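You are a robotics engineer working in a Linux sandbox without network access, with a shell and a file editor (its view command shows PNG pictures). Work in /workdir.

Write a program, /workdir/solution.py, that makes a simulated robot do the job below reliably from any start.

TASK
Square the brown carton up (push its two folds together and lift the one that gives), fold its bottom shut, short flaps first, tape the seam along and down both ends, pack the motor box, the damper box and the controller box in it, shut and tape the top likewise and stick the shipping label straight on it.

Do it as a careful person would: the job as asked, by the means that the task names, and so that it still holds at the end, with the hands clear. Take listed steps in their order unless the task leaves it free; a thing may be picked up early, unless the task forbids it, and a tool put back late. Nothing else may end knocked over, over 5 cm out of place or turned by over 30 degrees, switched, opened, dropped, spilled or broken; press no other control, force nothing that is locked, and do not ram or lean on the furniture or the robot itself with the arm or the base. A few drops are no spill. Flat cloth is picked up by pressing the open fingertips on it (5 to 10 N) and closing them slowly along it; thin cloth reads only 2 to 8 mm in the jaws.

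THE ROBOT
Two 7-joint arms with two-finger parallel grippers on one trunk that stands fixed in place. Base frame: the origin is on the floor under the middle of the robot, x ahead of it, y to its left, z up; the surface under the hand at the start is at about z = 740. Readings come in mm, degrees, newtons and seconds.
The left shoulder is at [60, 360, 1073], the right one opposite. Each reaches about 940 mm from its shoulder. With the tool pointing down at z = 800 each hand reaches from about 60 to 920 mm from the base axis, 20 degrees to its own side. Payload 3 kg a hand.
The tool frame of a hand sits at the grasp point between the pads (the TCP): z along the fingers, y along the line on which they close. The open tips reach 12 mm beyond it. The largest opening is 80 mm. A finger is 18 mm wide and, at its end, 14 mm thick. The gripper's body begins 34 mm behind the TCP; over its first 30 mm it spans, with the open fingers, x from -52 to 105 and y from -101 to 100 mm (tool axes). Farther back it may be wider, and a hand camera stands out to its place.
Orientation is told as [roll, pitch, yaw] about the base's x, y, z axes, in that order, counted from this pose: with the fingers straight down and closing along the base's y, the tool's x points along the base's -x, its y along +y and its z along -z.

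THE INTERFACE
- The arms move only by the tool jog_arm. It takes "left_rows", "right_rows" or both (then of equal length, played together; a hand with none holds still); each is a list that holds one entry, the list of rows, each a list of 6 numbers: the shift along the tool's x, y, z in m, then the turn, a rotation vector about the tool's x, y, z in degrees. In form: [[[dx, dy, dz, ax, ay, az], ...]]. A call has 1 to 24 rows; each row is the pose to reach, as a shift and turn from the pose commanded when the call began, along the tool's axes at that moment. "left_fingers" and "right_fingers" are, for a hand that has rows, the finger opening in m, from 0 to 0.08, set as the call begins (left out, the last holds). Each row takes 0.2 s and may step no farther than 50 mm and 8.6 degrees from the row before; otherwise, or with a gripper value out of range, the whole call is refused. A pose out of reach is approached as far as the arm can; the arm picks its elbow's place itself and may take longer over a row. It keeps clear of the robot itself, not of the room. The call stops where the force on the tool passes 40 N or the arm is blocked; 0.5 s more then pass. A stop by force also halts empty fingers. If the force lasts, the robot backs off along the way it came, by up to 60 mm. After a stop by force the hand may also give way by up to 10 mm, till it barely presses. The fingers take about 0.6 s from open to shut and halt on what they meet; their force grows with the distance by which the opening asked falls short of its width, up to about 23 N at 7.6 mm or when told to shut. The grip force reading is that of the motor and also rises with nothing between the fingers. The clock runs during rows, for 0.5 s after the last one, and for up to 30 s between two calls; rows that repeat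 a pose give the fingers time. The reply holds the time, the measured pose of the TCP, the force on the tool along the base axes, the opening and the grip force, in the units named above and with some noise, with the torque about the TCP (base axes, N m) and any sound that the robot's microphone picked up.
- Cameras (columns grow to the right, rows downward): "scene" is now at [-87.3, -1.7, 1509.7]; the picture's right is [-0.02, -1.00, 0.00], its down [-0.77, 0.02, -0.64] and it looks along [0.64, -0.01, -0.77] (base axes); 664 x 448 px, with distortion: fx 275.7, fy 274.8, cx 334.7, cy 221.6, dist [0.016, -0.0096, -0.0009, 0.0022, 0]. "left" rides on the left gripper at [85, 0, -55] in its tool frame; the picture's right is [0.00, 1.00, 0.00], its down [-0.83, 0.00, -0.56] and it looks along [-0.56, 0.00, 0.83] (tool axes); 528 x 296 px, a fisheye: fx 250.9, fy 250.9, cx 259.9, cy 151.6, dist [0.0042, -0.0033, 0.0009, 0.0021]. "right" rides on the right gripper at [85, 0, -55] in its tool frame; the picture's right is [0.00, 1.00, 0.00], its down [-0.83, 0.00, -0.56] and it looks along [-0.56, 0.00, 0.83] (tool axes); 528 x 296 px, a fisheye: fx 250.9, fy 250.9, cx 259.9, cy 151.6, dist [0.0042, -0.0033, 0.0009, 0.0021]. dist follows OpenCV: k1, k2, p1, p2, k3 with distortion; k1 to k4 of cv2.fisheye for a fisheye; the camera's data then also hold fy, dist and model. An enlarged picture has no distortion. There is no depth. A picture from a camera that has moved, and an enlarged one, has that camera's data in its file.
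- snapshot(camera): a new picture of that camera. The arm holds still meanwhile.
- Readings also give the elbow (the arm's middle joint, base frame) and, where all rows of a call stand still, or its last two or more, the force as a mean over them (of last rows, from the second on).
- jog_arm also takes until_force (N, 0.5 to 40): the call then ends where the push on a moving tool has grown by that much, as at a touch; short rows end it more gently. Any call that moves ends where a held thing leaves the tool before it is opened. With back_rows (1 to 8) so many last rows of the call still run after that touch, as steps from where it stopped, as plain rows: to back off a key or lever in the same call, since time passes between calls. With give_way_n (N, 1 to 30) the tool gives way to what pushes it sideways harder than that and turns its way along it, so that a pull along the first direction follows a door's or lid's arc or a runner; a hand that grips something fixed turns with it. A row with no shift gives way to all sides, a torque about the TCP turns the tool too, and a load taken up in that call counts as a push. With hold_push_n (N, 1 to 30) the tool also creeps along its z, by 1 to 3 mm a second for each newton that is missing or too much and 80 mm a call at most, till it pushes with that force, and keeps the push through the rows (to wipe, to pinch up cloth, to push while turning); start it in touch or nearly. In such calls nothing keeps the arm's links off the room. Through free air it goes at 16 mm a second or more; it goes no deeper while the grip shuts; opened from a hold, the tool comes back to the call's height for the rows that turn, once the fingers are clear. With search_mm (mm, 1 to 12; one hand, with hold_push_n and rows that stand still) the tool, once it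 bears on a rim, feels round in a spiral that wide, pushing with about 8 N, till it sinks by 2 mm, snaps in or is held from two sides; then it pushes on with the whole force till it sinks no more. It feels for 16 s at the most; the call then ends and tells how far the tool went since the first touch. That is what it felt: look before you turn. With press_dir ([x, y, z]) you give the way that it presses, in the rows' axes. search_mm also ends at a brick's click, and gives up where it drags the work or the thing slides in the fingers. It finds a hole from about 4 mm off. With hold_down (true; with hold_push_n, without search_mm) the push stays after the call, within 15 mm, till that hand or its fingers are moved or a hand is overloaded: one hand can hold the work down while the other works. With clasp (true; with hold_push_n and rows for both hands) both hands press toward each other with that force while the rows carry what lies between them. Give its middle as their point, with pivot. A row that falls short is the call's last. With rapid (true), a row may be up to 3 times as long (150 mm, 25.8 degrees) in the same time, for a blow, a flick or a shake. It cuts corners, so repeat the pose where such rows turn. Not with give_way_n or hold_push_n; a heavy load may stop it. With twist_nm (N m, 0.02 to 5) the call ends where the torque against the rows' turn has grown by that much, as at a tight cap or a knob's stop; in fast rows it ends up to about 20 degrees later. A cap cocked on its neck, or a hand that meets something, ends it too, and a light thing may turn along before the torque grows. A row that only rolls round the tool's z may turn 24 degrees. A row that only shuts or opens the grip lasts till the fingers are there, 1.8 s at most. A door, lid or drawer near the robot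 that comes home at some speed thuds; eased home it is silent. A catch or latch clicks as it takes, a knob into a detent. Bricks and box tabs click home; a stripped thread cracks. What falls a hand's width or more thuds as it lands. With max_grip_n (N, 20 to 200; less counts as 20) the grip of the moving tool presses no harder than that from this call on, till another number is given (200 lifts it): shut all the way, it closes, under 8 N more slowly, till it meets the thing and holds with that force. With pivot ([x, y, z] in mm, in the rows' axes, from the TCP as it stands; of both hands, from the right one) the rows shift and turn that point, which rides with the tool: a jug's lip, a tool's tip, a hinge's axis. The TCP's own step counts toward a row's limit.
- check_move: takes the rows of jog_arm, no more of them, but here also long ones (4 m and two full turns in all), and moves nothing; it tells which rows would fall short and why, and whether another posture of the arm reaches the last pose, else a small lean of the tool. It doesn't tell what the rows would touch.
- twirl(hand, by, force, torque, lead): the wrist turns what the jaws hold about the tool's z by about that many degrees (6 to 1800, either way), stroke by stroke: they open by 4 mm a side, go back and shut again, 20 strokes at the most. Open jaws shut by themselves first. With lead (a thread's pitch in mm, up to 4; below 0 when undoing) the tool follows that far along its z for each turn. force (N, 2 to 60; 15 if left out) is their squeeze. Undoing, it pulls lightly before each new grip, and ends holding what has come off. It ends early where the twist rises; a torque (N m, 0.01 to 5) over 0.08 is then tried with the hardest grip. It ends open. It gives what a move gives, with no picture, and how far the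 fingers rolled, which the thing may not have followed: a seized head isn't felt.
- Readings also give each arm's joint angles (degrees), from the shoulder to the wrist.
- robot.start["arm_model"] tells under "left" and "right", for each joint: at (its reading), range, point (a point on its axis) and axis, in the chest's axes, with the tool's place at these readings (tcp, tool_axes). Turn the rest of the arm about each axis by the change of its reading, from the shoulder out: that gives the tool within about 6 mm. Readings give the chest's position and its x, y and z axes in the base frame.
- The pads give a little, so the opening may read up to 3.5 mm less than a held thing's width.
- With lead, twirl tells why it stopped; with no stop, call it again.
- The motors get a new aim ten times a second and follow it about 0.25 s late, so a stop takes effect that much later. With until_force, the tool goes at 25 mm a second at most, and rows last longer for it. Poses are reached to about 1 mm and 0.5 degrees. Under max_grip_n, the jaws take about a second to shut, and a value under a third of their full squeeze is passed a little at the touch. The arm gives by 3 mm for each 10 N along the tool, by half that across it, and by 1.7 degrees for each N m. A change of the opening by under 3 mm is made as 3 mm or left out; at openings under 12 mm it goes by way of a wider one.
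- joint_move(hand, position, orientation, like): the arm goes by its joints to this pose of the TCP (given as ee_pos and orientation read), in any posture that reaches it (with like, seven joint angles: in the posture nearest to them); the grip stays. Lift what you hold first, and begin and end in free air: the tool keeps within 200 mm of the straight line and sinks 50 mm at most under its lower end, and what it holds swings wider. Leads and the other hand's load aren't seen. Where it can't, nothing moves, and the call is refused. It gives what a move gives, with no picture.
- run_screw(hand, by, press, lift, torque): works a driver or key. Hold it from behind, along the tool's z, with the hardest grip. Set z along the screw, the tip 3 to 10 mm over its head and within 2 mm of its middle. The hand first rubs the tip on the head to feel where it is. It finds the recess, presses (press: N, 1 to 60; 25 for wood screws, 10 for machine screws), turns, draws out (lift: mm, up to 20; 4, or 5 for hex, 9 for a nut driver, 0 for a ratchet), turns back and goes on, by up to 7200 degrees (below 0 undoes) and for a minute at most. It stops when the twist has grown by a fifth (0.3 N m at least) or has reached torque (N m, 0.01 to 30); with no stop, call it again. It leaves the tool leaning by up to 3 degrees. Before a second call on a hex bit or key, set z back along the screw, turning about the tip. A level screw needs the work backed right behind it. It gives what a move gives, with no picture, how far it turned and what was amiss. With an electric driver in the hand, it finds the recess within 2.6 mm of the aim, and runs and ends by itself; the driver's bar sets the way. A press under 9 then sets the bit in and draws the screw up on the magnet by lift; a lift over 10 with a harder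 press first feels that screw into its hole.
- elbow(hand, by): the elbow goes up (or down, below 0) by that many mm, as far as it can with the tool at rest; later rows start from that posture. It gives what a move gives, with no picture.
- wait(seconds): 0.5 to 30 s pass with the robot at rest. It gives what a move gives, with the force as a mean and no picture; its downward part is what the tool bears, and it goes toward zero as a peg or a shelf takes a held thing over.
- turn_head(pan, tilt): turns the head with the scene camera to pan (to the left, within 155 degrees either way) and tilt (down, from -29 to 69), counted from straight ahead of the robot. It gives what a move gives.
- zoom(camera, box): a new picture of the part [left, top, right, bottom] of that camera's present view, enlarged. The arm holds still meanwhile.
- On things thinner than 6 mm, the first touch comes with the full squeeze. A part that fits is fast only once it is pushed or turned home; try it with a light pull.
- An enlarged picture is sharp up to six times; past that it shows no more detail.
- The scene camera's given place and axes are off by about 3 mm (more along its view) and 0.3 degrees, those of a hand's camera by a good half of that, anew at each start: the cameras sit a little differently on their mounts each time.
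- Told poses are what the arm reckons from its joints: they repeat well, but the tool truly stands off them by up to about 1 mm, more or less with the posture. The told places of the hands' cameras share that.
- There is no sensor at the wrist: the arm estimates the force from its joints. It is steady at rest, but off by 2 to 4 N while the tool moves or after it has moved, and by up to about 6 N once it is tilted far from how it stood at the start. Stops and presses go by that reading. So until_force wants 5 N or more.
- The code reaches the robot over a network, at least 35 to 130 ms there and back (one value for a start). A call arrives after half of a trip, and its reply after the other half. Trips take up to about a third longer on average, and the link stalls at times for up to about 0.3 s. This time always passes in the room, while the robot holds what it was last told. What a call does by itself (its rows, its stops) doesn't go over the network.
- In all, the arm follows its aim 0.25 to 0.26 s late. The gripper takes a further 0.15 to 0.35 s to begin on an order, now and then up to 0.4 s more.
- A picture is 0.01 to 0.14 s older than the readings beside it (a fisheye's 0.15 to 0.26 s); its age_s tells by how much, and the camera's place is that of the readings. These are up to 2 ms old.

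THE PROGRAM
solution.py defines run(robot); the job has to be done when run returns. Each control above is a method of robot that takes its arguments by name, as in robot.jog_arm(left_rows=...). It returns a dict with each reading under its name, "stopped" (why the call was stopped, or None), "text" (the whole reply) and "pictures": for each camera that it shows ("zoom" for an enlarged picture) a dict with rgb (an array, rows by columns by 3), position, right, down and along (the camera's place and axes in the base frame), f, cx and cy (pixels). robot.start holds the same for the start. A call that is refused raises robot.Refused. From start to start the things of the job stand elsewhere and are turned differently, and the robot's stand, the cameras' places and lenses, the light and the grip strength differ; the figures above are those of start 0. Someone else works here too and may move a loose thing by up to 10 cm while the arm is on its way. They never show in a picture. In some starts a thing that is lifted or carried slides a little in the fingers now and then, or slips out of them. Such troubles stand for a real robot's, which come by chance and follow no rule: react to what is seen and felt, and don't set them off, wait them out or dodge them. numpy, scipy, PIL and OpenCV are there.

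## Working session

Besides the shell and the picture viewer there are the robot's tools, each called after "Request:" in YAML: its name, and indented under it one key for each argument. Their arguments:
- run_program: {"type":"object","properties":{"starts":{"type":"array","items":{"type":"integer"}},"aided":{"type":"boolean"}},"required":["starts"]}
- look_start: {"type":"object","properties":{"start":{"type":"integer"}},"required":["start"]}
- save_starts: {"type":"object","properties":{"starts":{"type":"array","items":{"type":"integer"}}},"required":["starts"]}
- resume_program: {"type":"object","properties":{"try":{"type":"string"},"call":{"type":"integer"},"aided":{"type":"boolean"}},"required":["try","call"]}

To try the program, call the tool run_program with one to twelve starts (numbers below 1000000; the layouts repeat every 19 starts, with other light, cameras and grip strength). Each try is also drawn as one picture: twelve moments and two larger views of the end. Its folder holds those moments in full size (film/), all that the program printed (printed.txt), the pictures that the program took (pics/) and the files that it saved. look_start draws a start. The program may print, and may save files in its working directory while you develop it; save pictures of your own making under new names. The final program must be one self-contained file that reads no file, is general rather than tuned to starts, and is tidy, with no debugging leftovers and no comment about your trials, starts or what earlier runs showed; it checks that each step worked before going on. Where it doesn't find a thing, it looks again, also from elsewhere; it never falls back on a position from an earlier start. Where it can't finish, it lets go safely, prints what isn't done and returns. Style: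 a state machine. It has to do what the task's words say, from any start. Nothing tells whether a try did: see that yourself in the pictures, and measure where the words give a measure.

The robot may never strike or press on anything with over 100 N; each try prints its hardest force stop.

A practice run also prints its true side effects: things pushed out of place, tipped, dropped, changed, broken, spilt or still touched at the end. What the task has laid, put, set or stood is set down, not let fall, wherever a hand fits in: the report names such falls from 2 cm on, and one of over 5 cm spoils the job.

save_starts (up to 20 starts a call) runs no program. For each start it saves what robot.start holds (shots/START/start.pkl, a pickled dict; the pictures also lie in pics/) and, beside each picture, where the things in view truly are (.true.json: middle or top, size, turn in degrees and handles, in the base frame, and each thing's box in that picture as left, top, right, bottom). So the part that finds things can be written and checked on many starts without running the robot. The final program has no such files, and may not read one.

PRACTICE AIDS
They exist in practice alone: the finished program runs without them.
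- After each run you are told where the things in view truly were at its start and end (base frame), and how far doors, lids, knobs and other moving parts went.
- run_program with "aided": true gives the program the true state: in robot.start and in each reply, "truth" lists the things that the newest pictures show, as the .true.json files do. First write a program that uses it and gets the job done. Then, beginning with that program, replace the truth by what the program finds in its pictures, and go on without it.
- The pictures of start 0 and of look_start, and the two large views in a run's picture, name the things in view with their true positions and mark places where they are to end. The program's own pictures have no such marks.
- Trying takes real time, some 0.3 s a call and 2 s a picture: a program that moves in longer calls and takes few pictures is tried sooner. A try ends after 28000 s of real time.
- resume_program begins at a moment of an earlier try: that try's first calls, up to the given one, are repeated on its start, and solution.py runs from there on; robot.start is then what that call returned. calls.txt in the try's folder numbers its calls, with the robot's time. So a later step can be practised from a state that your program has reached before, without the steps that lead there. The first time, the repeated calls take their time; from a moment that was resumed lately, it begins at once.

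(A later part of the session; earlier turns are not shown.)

```bash
cd /workdir && sed -n 1,300p src/h_job.py
```

```text
# ---------------------------------------------------------------- the job

STEPS = ["square the carton", "fold the bottom shut", "tape the bottom", "turn the carton upright",
         *[f"pack the {name}" for name in BOX_SIZES], "fold the top shut", "tape the top", "stick the label on"]
TRIES = 6


class Job:
    """The state machine. Each state is a method that returns the next one."""

    def __init__(self, robot):
        self.robot = robot
        self.arms = Arms(robot)
        self.eyes = Eyes(robot, self.arms)
        self.bench = self.carton = None
        self.things = {}
        self.squaring_site = self.folding_site = self.taping_site = None
        self.put_back = None
        self.done = set()

    def run(self, state):
        visits = {}
        while state:
            key = state.__name__, len(self.done)
            visits[key] = visits.get(key, 0) + 1
            if visits[key] > TRIES:
                break
            try:
                state = state()
            except (Trouble, self.robot.Refused) as trouble:
                print(f"{state.__name__}: {trouble}")
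                self.let_go()
                state = self.recover(state)
        self.let_go()
        missing = [step for step in STEPS if step not in self.done]
        print("Not done: " + ", ".join(missing) if missing else "All done.")

    def recover(self, state):
        """Find everything anew, then take the state up again."""
        try:
            self.look_round()
        except (Trouble, self.robot.Refused) as trouble:
            print(f"look_round: {trouble}")
        return state

    # ------------------------------------------------------------ getting there and away

    def safe_height(self):
        top = self.carton.blocks()[0].height if self.carton else 0
        return TABLE + max(260, top + 90)

    def overhead(self, hand, pose):
        """A pose at a safe height over another, drawn in towards the shoulder as far as need be."""
        high = shifted(pose, Z * max(0, self.safe_height() - hand_points(pose)[:, 2].min()))
        inward = heading(bearing(SHOULDER[hand] - pose[0]))
        options = [shifted(high, inward * way) for way in range(0, 200, 25)]
        return next((option for option in options if comfort(hand, option) > 10), high)

    def approach(self, hand, pose, then=None):
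        self.arms.travel(hand, self.overhead(hand, pose), then or pose)

    def innermost_first(self, point):
        """The order in which the hands can take up places on either side of a point."""
        return sorted(HANDS, key=lambda hand: SIDE[hand] * (self.arms.aim[hand][0] - point)[1])

    def approach_both(self, pose_of, first, then):
        for hand in self.innermost_first(self.carton.at()):
            self.approach(hand, pose_of(self.carton, hand, *first), pose_of(self.carton, hand, *then))

    def rise(self, *hands):
        """Lift hands out of the work."""
        ways = {}
        for hand in hands:
            pose, top = self.arms.aim[hand], self.overhead(hand, self.arms.aim[hand])
            ways[hand] = [shifted(pose, Z * (top[0] - pose[0])[2] * 0.6), top]
        self.arms.glide(**ways)

    def let_go(self):
        """Put back what is held, open the hands and take them to rest."""
        def withdraw(hand):
            fingers = self.arms.aim[hand][1][:, 2]
            self.arms.grip(hand, min(80, self.arms.width(hand) + 20))
            if fingers[2] > -0.7:
                self.arms.shift(hand, -50 * fingers, step=15)
            self.rise(hand)

        steps = [self.put_back] if self.put_back else []
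        self.put_back = None
        steps += [lambda hand=hand: withdraw(hand) for hand in HANDS
                  if self.arms.aim[hand][0][2] < self.safe_height() - 1]
        steps += [lambda hand=hand: self.arms.rest(hand) for hand in HANDS]
        for step in steps:
            try:
                step()
            except (Trouble, self.robot.Refused) as trouble:
                print(f"letting go: {trouble}")

    def obstacles(self, *without):
        return [self.bench] + [thing for name, thing in self.things.items() if name not in without]

    def drag(self, hand, start, end, opening):
        """Press the fingertips on a thing and slide it."""
        self.approach(hand, start)
        self.arms.move(hand, shifted(start, 80 * Z), shifted(start, 12 * Z), grip=opening)
        self.arms.move(hand, shifted(start, -3 * Z), step=4)
        self.arms.move(hand, shifted(end, -3 * Z), step=8, swing=2.5)
        self.arms.move(hand, shifted(end, 15 * Z), step=6)
        self.rise(hand)

    # ------------------------------------------------------------ looking

    def view(self, hand, point, distance, azimuths):
        """Bring a hand's camera over a point, from the first of the sides that suits the arm."""
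        azimuth, _ = choose(azimuths, lambda side: Plan([(hand, viewing_pose(point, distance, side))]), [],
                            lambda side: 0.25 * abs(side - azimuths[0]))
        self.arms.travel(hand, viewing_pose(point, distance, azimuth))

    def look_round(self):
        """Find the things on the table with the scene camera."""
        self.arms.rest(*HANDS)
        picture = self.eyes.overview()
        self.bench = self.bench or see_bench(picture)
        wanted = [GUN, LABEL] + [name for name in BOX_SIZES if f"pack the {name}" not in self.done]
        for name in wanted:
            rough = spot(name, picture, self.bench)
            self.things[name] = see(name, self.eyes.close_up("scene", rough.at(up=30), 90), rough) if name in BOX_SIZES else rough
        self.carton = spot_carton(picture, self.bench, [self.carton or Carton(0, 0, -95, LYING, 2)])

    def look_at_carton(self, *expected):
        """Measure the carton with both hand cameras; it should be much like one of those expected."""
        expected = expected or (self.carton,)
        outline = expected[0].blocks()[0]
        middle = outline.at(up=outline.height / 2)
        for hand in self.innermost_first(middle):
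            self.view(hand, middle, 440, [SIDE[hand] * side for side in (100, 115, 130, 145, 85)])
        self.carton = see_carton([self.eyes.close_up(hand, middle, 240) for hand in HANDS], expected)
        return self.carton

    def look_down_at(self, hand, name, pose):
        """Measure a thing from a little way back along the pose that is to take it."""
        hover = shifted(pose, -150 * pose[1][:, 2])
        self.approach(hand, hover, pose)
        self.arms.move(hand, hover, grip=80)
        expected = self.things[name]
        picture = self.eyes.close_up(hand, expected.at(up=40), 190 if name == GUN else 110)
        self.things[name] = seen = see(name, picture, expected)
        if seen.offset(expected) > 20 or abs(seen.yaw - expected.yaw) > 15:
            raise Trouble(f"the {name} has moved")
        return seen

    # ------------------------------------------------------------ boxes

    def take_box(self, hand, name, box, hold):
        self.things[name] = box
        box = self.look_down_at(hand, name, box_grip(box, *hold))
        grip = box_grip(box, *hold)
        self.arms.move(hand, shifted(grip, 40 * Z), grip=jaw_opening(box))
        self.arms.move(hand, grip, step=8)
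        if abs(self.arms.grip(hand, 0) - box.width) > 7:
            raise Trouble(f"the {name} is not in the hand")
        return grip

    def release_box(self, hand, box):
        self.arms.grip(hand, box.width + 13)
        self.arms.shift(hand, 20 * Z, step=8)

    def park(self, names, room):
        """Move one of some boxes out of the room that is needed now, to where it is handy later."""
        best = []
        for name in names:
            box, things = self.things[name], self.obstacles(name) + [self.carton]
            for hand in HANDS:
                (_, turned), rating = choose(box_grips(box), lambda grip: taking_plan(hand, grip[0], box, 90), things)
                best.append((min(rating, 25), hand == "right", name, hand, turned))
        best.sort(key=lambda entry: entry[:2], reverse=True)
        if best[0][0] < 8:
            return self.nudge(best[0][2])
        ways = [(name, hand, box) for rating, _, name, hand, box in best if rating >= 8 and name == best[0][2]]
        later = np.vstack([room, self.working_room()])
        for (needed, handy), (name, hand, box) in product(((later, True), (later, False), (room, False)), ways):
            spot = self.free_spot(name, hand, box, needed, handy)
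            if spot:
                return self.carry(name, hand, box, spot)
        raise Trouble(f"there is no free place for the {name}")

    def free_spot(self, name, hand, box, room, handy):
        bench, things = self.bench, self.obstacles(name) + [self.carton]
        at_packing = self.obstacles(name) + [packing_carton(self.taping_site)]
        others = [self.things[other] for other in BOX_SIZES if other in self.things and other != name]
        spots = [replace(box, x=x, y=y, yaw=yaw) for x in bench.front + np.arange(40, 330, 15)
                 for y in bench.left - np.arange(30, 880, 15) for yaw in range(-135, 181, 45)
                 if hand == "right" or y > -150]
        spots.sort(key=lambda spot: spot.offset(box) + 0.2 * abs(wrap(spot.yaw - box.yaw)))
        for spot in spots:
            outline = spot.points()
            if (outline[:, 0].min() > bench.front + 10 and outline[:, 1].min() > bench.left - 895
                    and spot.distance(room) > 22 and clearance(outline, others) > 30
                    and clearance(outline, things) > 14
                    and taking_plan(hand, box_grip(spot), spot, 90).rating(things, 25) > 25
                    and (not handy or packing_grip(name, spot, at_packing)[1] > 18)):
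                return spot
        return None

    def carry(self, name, hand, box, spot):
        self.arms.rest(*set(HANDS) - {hand})
        grip, goal = self.take_box(hand, name, box, ()), box_grip(spot)
        self.put_back = lambda: self.arms.move(hand, shifted(grip, 70 * Z), grip, step=15)
        lifted = shifted(grip, 70 * Z)
        self.arms.move(hand, lifted, *swinging(hand, lifted, shifted(goal, 70 * Z)), shifted(goal, 12 * Z), step=25)
        self.arms.move(hand, goal, step=4)
        self.put_back = None
        self.release_box(hand, spot)
        self.things[name] = spot
        self.rise(hand)

    def nudge(self, name):
        """Slide a box that the jaws cannot get at away from what hems it in."""
        box, things = self.things[name], self.obstacles(name) + [self.carton]

        def plan(option):
            hand, camera, goal = option
            poses = [pressing_pose(place, 0, box.height, camera) for place in (box, goal)]
            return Plan([(hand, pose) for pose in poses], opening=0, margin=12)

        goals = [replace(box, x=box.x + 60 * cos(way), y=box.y + 60 * sin(way)) for way in range(0, 360, 30)]
        goals = [goal for goal in goals if goal.x > self.bench.front + 70
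                 and clearance(box.toward(goal, 0.5).points(), things) > 3
                 and clearance(goal.points(), things) > 8]
        if not goals:
            raise Trouble(f"the {name} is hemmed in")
        goal = max(goals, key=lambda goal: max(
            clearance(hand_points(pose, jaw_opening(box)), things) for pose, _ in box_grips(goal)))
        (hand, camera, _), _ = choose(list(product(HANDS, range(0, 360, 30), [goal])), plan, things)
        self.arms.rest(*set(HANDS) - {hand})
        self.drag(hand, *[pose for _, pose in plan((hand, camera, goal)).moves], 0)
        self.things[name] = goal

    # ------------------------------------------------------------ states

    def survey(self):
        self.look_round()
        self.squaring_site, self.folding_site, self.taping_site = choose_sites(
            self.carton, self.bench, self.obstacles(*BOX_SIZES))
        return self.clear_table

    def working_room(self):
        """The room near the table that taping, turning over and packing will take."""
        points = np.vstack([working_plan(self.taping_site).points(), hand_points(gun_grip(self.things[GUN]), 50)])
        return points[points[:, 2] < TABLE + 70]

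    def squaring_room(self):
        """The room near the table that sliding the flat carton, squaring it and standing it up will take."""
        standing = replace(self.squaring_site, stance=BOTTOM_UP, shear=90)
        points = np.vstack([squaring_plan(self.squaring_site).points()]
                           + [self.carton.toward(self.squaring_site, share).points() for share in (0, 0.33, 0.67)]
                           + [standing.toward(self.folding_site, share).points() for share in (0, 0.5, 1)])
        return points[points[:, 2] < TABLE + 70]

    def clear(self, room):
        """Move the boxes out of some room."""
        for _ in range(8):
            names = [name for name in BOX_SIZES if name in self.things and self.things[name].distance(room) < 12]
            if not names:
                return
            self.park(names, room)
        raise Trouble("the boxes are still in the way")

    def clear_table(self):
        self.clear(self.squaring_room())
        return self.slide_carton

    def can_square(self):
        things = self.obstacles()
        return squaring_plan(self.carton).rating(things) > min(20, squaring_plan(self.squaring_site).rating(things) - 8)

    def slide_carton(self):
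        """Bring the flat carton to where both hands can get at its folds."""
        self.look_round()
        if self.carton.shear < 30 and not self.can_square():
            self.clear(self.squaring_room())
            self.arms.rest("left")
            self.drag("right", *[pressing_pose(place, 52, 12.3, 0) for place in (self.carton, self.squaring_site)], 80)
            self.carton = self.squaring_site
        if self.look_at_carton().shear > 60:
            return self.stand_carton
        return self.square if self.can_square() else self.slide_carton

    def square(self):
        """Push the two folds together, lift the one that gives and swing it past square."""
        arms, carton = self.arms, self.carton

        def raising(*keys):
            return [raising_pose(carton, *key) for key in keys]

        self.approach("left", backing_pose(carton, 0, 10))
        self.approach("right", raising_pose(carton, 2, -14))
        arms.glide(left=[backing_pose(carton, 0, 10, up) for up in (100, 20)],
                   right=raising((2, -14, 100), (2, -14, 20)), grip=80)
```

```bash
cd /workdir && sed -n 300,600p src/h_job.py
```

```text
                   right=raising((2, -14, 100), (2, -14, 20)), grip=80)
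        arms.glide(left=[backing_pose(carton, 0, back) for back in (10, 0, 0)],
                   right=raising((2, -14), (2, 0), (2, 20)), step=5)
        arms.move("right", *raising((6, 20), (10, 18), (15, 14), (20, 11), (30, 8)), step=6)
        arms.glide(left=[backing_pose(carton, lean, back) for lean, back in ((11, 2), (22, 3), (22, 3), (22, 3))],
                   right=raising((45, 4), (60, 2), (70, 2), (79, 2)), step=7)
        arms.move("left", backing_pose(carton, 22, 15, 20), backing_pose(carton, 22, 60, 110),
                  backing_pose(carton, 10, 190, 260))
        arms.move("right", *raising(*[(shear, 1) for shear in (90, 100, 110, 120, 130, 135)]), step=6)
        arms.move("right", *raising((120, 0, 2), (105, 0, 3), (90, -3, 5), (80, -8, 25)), step=8)
        self.carton = replace(carton, shear=85)
        self.rise("right")
        if abs(self.look_at_carton().shear - 90) > 20:
            return self.slide_carton
        self.done.add("square the carton")
        return self.stand_carton

    def stand_carton(self):
        """Lift the squared carton by a flap and stand it bottom up."""
        arms, carton = self.arms, self.carton
        if carton.stance != LYING:
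            self.clear(self.working_room())
            return self.turn_for_short_flaps
        arms.rest("right")
        self.approach("left", lifting_pose(carton, 60), lifting_pose(carton))
        arms.move("left", lifting_pose(carton, 60), grip=36)
        arms.move("left", lifting_pose(carton), step=12)
        self.pinch()
        middle = carton.at(SHORT / 2 * cos(carton.shear), 0, CARD + SHORT / 2 * sin(carton.shear))
        point, axes = arms.aim["left"]
        held = axes.T @ (middle - point)

        def holding(place, height, pitch=90):
            return placed(place.at(up=height), turn(place.e, -pitch) @ turn(Z, place.yaw - carton.yaw) @ axes, held)

        lying, site = Thing(*middle[:2], carton.yaw), self.folding_site
        standing = LONG_HINGE + FLAP
        arms.move("left", holding(lying, 110, 0), *[holding(lying, 170, pitch) for pitch in (15, 40, 65)],
                  holding(lying, 150), holding(site, 140), step=18, swing=5)
        arms.move("left", holding(site, standing), step=4)
        self.carton = replace(site, shear=carton.shear)
        self.unpinch()
        self.look_at_carton(self.carton, carton)
        return self.stand_carton

    def pinch(self):
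        if not 0.8 < self.arms.grip("left", 0) < 8:
            raise Trouble("the flap is not in the hand")

    def unpinch(self):
        self.arms.grip("left", 30)
        self.arms.shift("left", -45 * self.arms.aim["left"][1][:, 2], step=15)
        self.rise("left")

    def turn_carton(self, site):
        """Slide the open carton to a site by its left flap; say whether it was there already."""
        carton = self.carton
        if carton.offset(site) < 18 and abs(carton.yaw - site.yaw) < 5:
            return True
        goal = replace(carton, x=site.x, y=site.y, yaw=site.yaw)
        self.arms.rest("right")
        self.approach("left", pinching_pose(carton, 50))
        self.arms.move("left", pinching_pose(carton, 50), grip=44)
        self.arms.move("left", pinching_pose(carton), step=12)
        self.pinch()
        self.arms.move("left", *[pinching_pose(carton.toward(goal, share)) for share in np.linspace(0, 1, 6)[1:]],
                       step=8, swing=3)
        self.carton = goal
        self.unpinch()
        self.look_at_carton()
        return False

    def turn_for_short_flaps(self):
        return self.fold_short_flaps if self.turn_carton(self.folding_site) else self.turn_for_short_flaps

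    def fold_short_flaps(self):
        """Fold both short flaps well past flat, so that they stay down."""
        arms, carton = self.arms, self.carton
        self.approach_both(short_flap_pose, (0, 110, 15, 25), (60, 60))
        arms.move_both(short_flap_pose, carton, (0, 110, 15, 25), (0, 60, 15, 15), grip=80, step=25)
        arms.move_both(short_flap_pose, carton, (0, 60), (20, 60), (40, 60), (60, 60), (80, 60), (90, 57, 20),
                       (100, 52, 25), (105, 40, 20), (115, 32), (135, 30, 10), (150, 30, 8), (165, 30, 5), step=5.5)
        arms.move_both(short_flap_pose, carton, (135, 30, 10), (120, 30), (90, 30), (45, 45), (0, 80, 15, 20), step=10)
        self.rise(*HANDS)
        carton = self.look_at_carton(replace(carton, near=86, far=86))
        return self.turn_for_long_flaps if min(carton.near, carton.far) > 60 else self.turn_for_short_flaps

    def turn_for_long_flaps(self):
        return self.fold_long_flaps if self.turn_carton(self.taping_site) else self.turn_for_long_flaps

    def swing_long_flaps(self, goal, rest):
        """Push both long flaps in to an angle, from which they spring back to another."""
        arms, carton = self.arms, self.carton
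        start = min(carton.left, carton.right, 0) - 22
        self.approach_both(long_flap_pose, (start, 105), (goal,))
        arms.move_both(long_flap_pose, carton, (start, 105), (start,), grip=60, step=20)
        arms.move_both(long_flap_pose, carton, *[(angle,) for angle in np.linspace(start, goal, 9)[1:]], step=5.5)
        back = rest - 15
        arms.move_both(long_flap_pose, carton, *[(angle,) for angle in np.linspace(goal, back, 4)[1:]],
                       (back - 10, 100), step=10)
        self.rise(*HANDS)
        return self.look_at_carton(replace(carton, left=rest, right=rest))

    def fold_long_flaps(self):
        carton = self.swing_long_flaps(86, 42)
        if min(carton.left, carton.right) < 32:
            return self.fold_long_flaps
        self.done.add("fold the top shut" if carton.stance == UPRIGHT else "fold the bottom shut")
        return self.tape

    def tape(self):
        """Hold the long flaps down and run the gun up the far end, along the seam and down the near end."""
        arms, carton = self.arms, self.carton

        def roll(*keys, **how):
            arms.move("right", *[taping_pose(carton, *key) for key in keys], **how)

        grip = gun_grip(self.look_down_at("right", GUN, gun_grip(self.things[GUN])))
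        self.approach("left", seam_holding_pose(carton, 70), seam_holding_pose(carton, 0))
        arms.move("left", seam_holding_pose(carton, 75), grip=78)
        arms.move("left", seam_holding_pose(carton, -4), step=6)
        arms.move("right", shifted(grip, 45 * Z), grip=50)
        arms.move("right", grip, step=10)
        if not 17 < arms.grip("right", 0) < 27:
            raise Trouble("the tape gun is not in the hand")
        self.put_back = lambda: self.lay_gun(grip)
        arms.move("right", shifted(grip, 60 * Z), shifted(grip, 200 * Z), taping_pose(carton, 150, 60),
                  step=25, swing=5)
        roll((137, -48), step=20)
        roll((120, -48), (120, -2), step=4.5)
        roll((118, 6), (114, 10), (105, 9), step=3)
        roll((55, 9), step=5)
        arms.move("left", seam_holding_pose(carton, 30), side_holding_pose(carton, 60, 56),
                  side_holding_pose(carton, 20), grip=60)
        arms.move("left", side_holding_pose(carton, -5), step=4)
        roll((0, 8, 24), (-70, 7, 50), (-112, 7, 50), step=6, swing=3)
        roll((-121, 7, 50), (-126, 2, 50), (-127, -6, 50), (-123, -10, 50), (-119, -14, 50), step=3)
        roll((-119, -48, 50), step=5)
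        roll((-150, -48, 50), (-170, -20, 40), (-170, 60, 25), step=8)
        arms.move("left", side_holding_pose(carton, 30), side_holding_pose(carton, 120, 60), step=20)
        self.put_back = None
        self.lay_gun(grip)
        self.carton = replace(carton, left=90, right=90, near=90, far=90)
        self.rise(*HANDS)
        carton = self.look_at_carton()
        if min(carton.left, carton.right) < 80:
            raise Trouble("the tape does not hold")
        self.done.add("tape the top" if carton.stance == UPRIGHT else "tape the bottom")
        return self.stick_label if carton.stance == UPRIGHT else self.roll_over

    def lay_gun(self, grip):
        self.arms.shift("right", 60 * Z, step=20)
        self.arms.move("right", shifted(grip, 220 * Z), shifted(grip, 20 * Z), step=30, swing=5)
        self.arms.move("right", shifted(grip, Z / 2), step=5)
        self.arms.grip("right", 55)
        self.arms.shift("right", 50 * Z, step=20)

    def roll_over(self):
        """Clasp the carton and roll it a quarter turn away, twice, so that it stands on its bottom."""
        arms, carton = self.arms, self.carton
        if carton.stance == UPRIGHT:
            self.done.add("turn the carton upright")
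            return self.spread_flaps
        site = rolled_site(self.taping_site, ON_END if carton.stance == BOTTOM_UP else UPRIGHT)
        goal = carton.toward(site, 1)

        def rolling(start, hand, roll, lift, gap):
            return clasping_pose(start.toward(goal, min(1, roll / 45)), hand, roll, lift, gap)

        self.approach_both(rolling, (0, 0, 50), (0, 0, 0))
        arms.move_both(rolling, carton, (0, 100, 50), (0, 0, 15), grip=50 if carton.stance == BOTTOM_UP else 70)
        arms.move_both(rolling, carton, (0, 0, -4), step=4)
        arms.move_both(rolling, carton, *[(roll, 10, -4) for roll in range(0, 91, 10)], step=10, swing=4)
        arms.move_both(rolling, carton, (90, -0.5, -4), (90, -0.5, 12), step=3.5)
        arms.move_both(rolling, carton, (90, 20, 50))
        flaps = 90 if site.stance == ON_END else 0
        self.carton = replace(site, left=flaps, right=flaps, near=flaps, far=flaps)
        self.rise(*HANDS)
        self.look_at_carton(self.carton, carton)
        return self.roll_over

    def spread_flaps(self):
        """Bend the long flaps outward, to make room for the hand."""
        arms, carton = self.arms, self.carton
        if max(carton.left, carton.right) < -28:
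            return self.pack
        self.approach_both(spreading_pose, (0, 110, 14), (40, 58))
        arms.move_both(spreading_pose, carton, (0, 110, 14), (0, 60, 14), grip=60, step=20)
        arms.move_both(spreading_pose, carton, (20, 60), (40, 58), (60, 55), (80, 55), step=6)
        arms.move_both(spreading_pose, carton, (50, 58), (20, 62), (10, 100, 5), step=15)
        self.rise(*HANDS)
        self.look_at_carton(replace(carton, left=-39, right=-39))
        return self.spread_flaps

    def pack(self):
        """Put the next box into the carton."""
        name = next((name for name in BOX_SIZES if f"pack the {name}" not in self.done), None)
        if name is None:
            return self.raise_flaps
        arms, carton, berth = self.arms, self.carton, BERTHS[name]
        box, rating = packing_grip(name, self.things[name], self.obstacles(name) + [carton])
        if rating < 3:
            self.park([name], self.working_room())
            return self.pack
        arms.rest("left")
        grip = self.take_box("right", name, box, berth.hold)
        self.put_back = lambda: arms.move("right", lifted, grip, step=15)
        goal = box_grip(packed_box(carton, name), *berth.hold)
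        height = carton.at(up=carton.rim + FLAP + 16 + box.height)[2]
        lifted = shifted(grip, Z * (height - grip[0][2]))
        over = np.array([*carton.at()[:2], height]), goal[1]
        aside = shifted(goal, berth.sidestep * carton.n)
        way_in = [shifted(over, -60 * Z), shifted(aside, 70 * Z)]
        arms.move("right", lifted, *swinging("right", lifted, over), step=30)
        self.put_back = None
        arms.move("right", *way_in, step=15)
        arms.move("right", shifted(aside, 35 * Z), shifted(goal, 20 * Z), goal, step=6)
        self.release_box("right", box)
        arms.move("right", *way_in[::-1], over, step=14)
        del self.things[name]
        self.rise("right")
        self.look_at_carton()
        self.done.add(f"pack the {name}")
        return self.pack

    def raise_flaps(self):
        """Stand the spread flaps up again."""
        if min(self.carton.left, self.carton.right) > -22:
            return self.turn_for_short_flaps
        self.swing_long_flaps(13, -8)
        return self.raise_flaps

    def stick_label(self):
        """Peel the label off its feeder and lay it beside the seam, far end first."""
        arms, carton = self.arms, self.carton

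        def plan(option):
            hand, pitch, roll, target = option
            return Plan([(hand, peeling_pose(self.things[LABEL], pitch, roll, out, up))
                         for out, up in ((48, 4), (90, 4), (70, 130))]
                        + [(hand, laying_pose(target, roll, out, up)) for out, up in ((61, 150), (125, 40))],
                        opening=30, margin=15)

        targets = [Label(*carton.at(0, 30)[:2], carton.yaw + way, carton.rim + 1.7) for way in (180, 0)]
        (hand, pitch, roll, target), _ = choose(list(product(HANDS, (45, 52), (1, -1), targets)), plan,
                                                self.obstacles(LABEL) + [carton.part(0, 0, 227, 158, 95)],
                                                lambda option: 0.5 * option[1] - 22)
        arms.rest(*set(HANDS) - {hand})
        label = self.look_down_at(hand, LABEL, peeling_pose(self.things[LABEL], pitch, roll, 48, 4))

        def peeling(*keys):
            return [peeling_pose(label, pitch, roll, *key) for key in keys]

        def laying(*keys):
            return [laying_pose(target, roll, *key) for key in keys]

        arms.move(hand, *peeling((90, 20)), grip=30)
        arms.move(hand, *peeling((75, 4), (48, 4), (19 + 31 * cos(pitch), 31 * sin(pitch))), step=6)
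        arms.grip(hand, 0)
        arms.move(hand, *peeling((38, 45), (45, 80), (70, 130)), step=8)
        self.rise(hand)
        arms.travel(hand, laying((61, 190))[0], laying((88, 42))[0])
        arms.move(hand, *laying((61, 108)), step=15)
        arms.move(hand, *laying((61, 88), (77, 57), (88, 42)), step=4)
        arms.grip(hand, 30)
        arms.move(hand, *laying((112, 38), (130, 45)), step=4)
        self.things[LABEL] = target
        self.rise(hand)
        return self.rub_label

    def rub_label(self):
        """Rub the label down along its sides and its middle."""
        arms, label = self.arms, self.things[LABEL]

        def rubbing(side, along, up):
            return touching(label.at(along, 0, label.up + up), pitched(side * label.e, 28), Z)

        (hand, side), _ = choose(list(product(HANDS, (1, -1))),
                                 lambda way: Plan([(way[0], rubbing(way[1], along, 0)) for along in (-50, 50)]), [])
        arms.rest(*set(HANDS) - {hand})
        self.approach(hand, rubbing(side, -48, 0))
        for opening in (0, 40):
            arms.move(hand, rubbing(side, -48, 15), grip=opening, step=25)
            arms.move(hand, *[rubbing(side, *key) for key in ((-48, -3), (48, -3), (48, 15))], step=5)
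        self.rise(hand)
        self.done.add("stick the label on")
        return None


def run(robot):
    job = Job(robot)
    job.run(job.survey)
```

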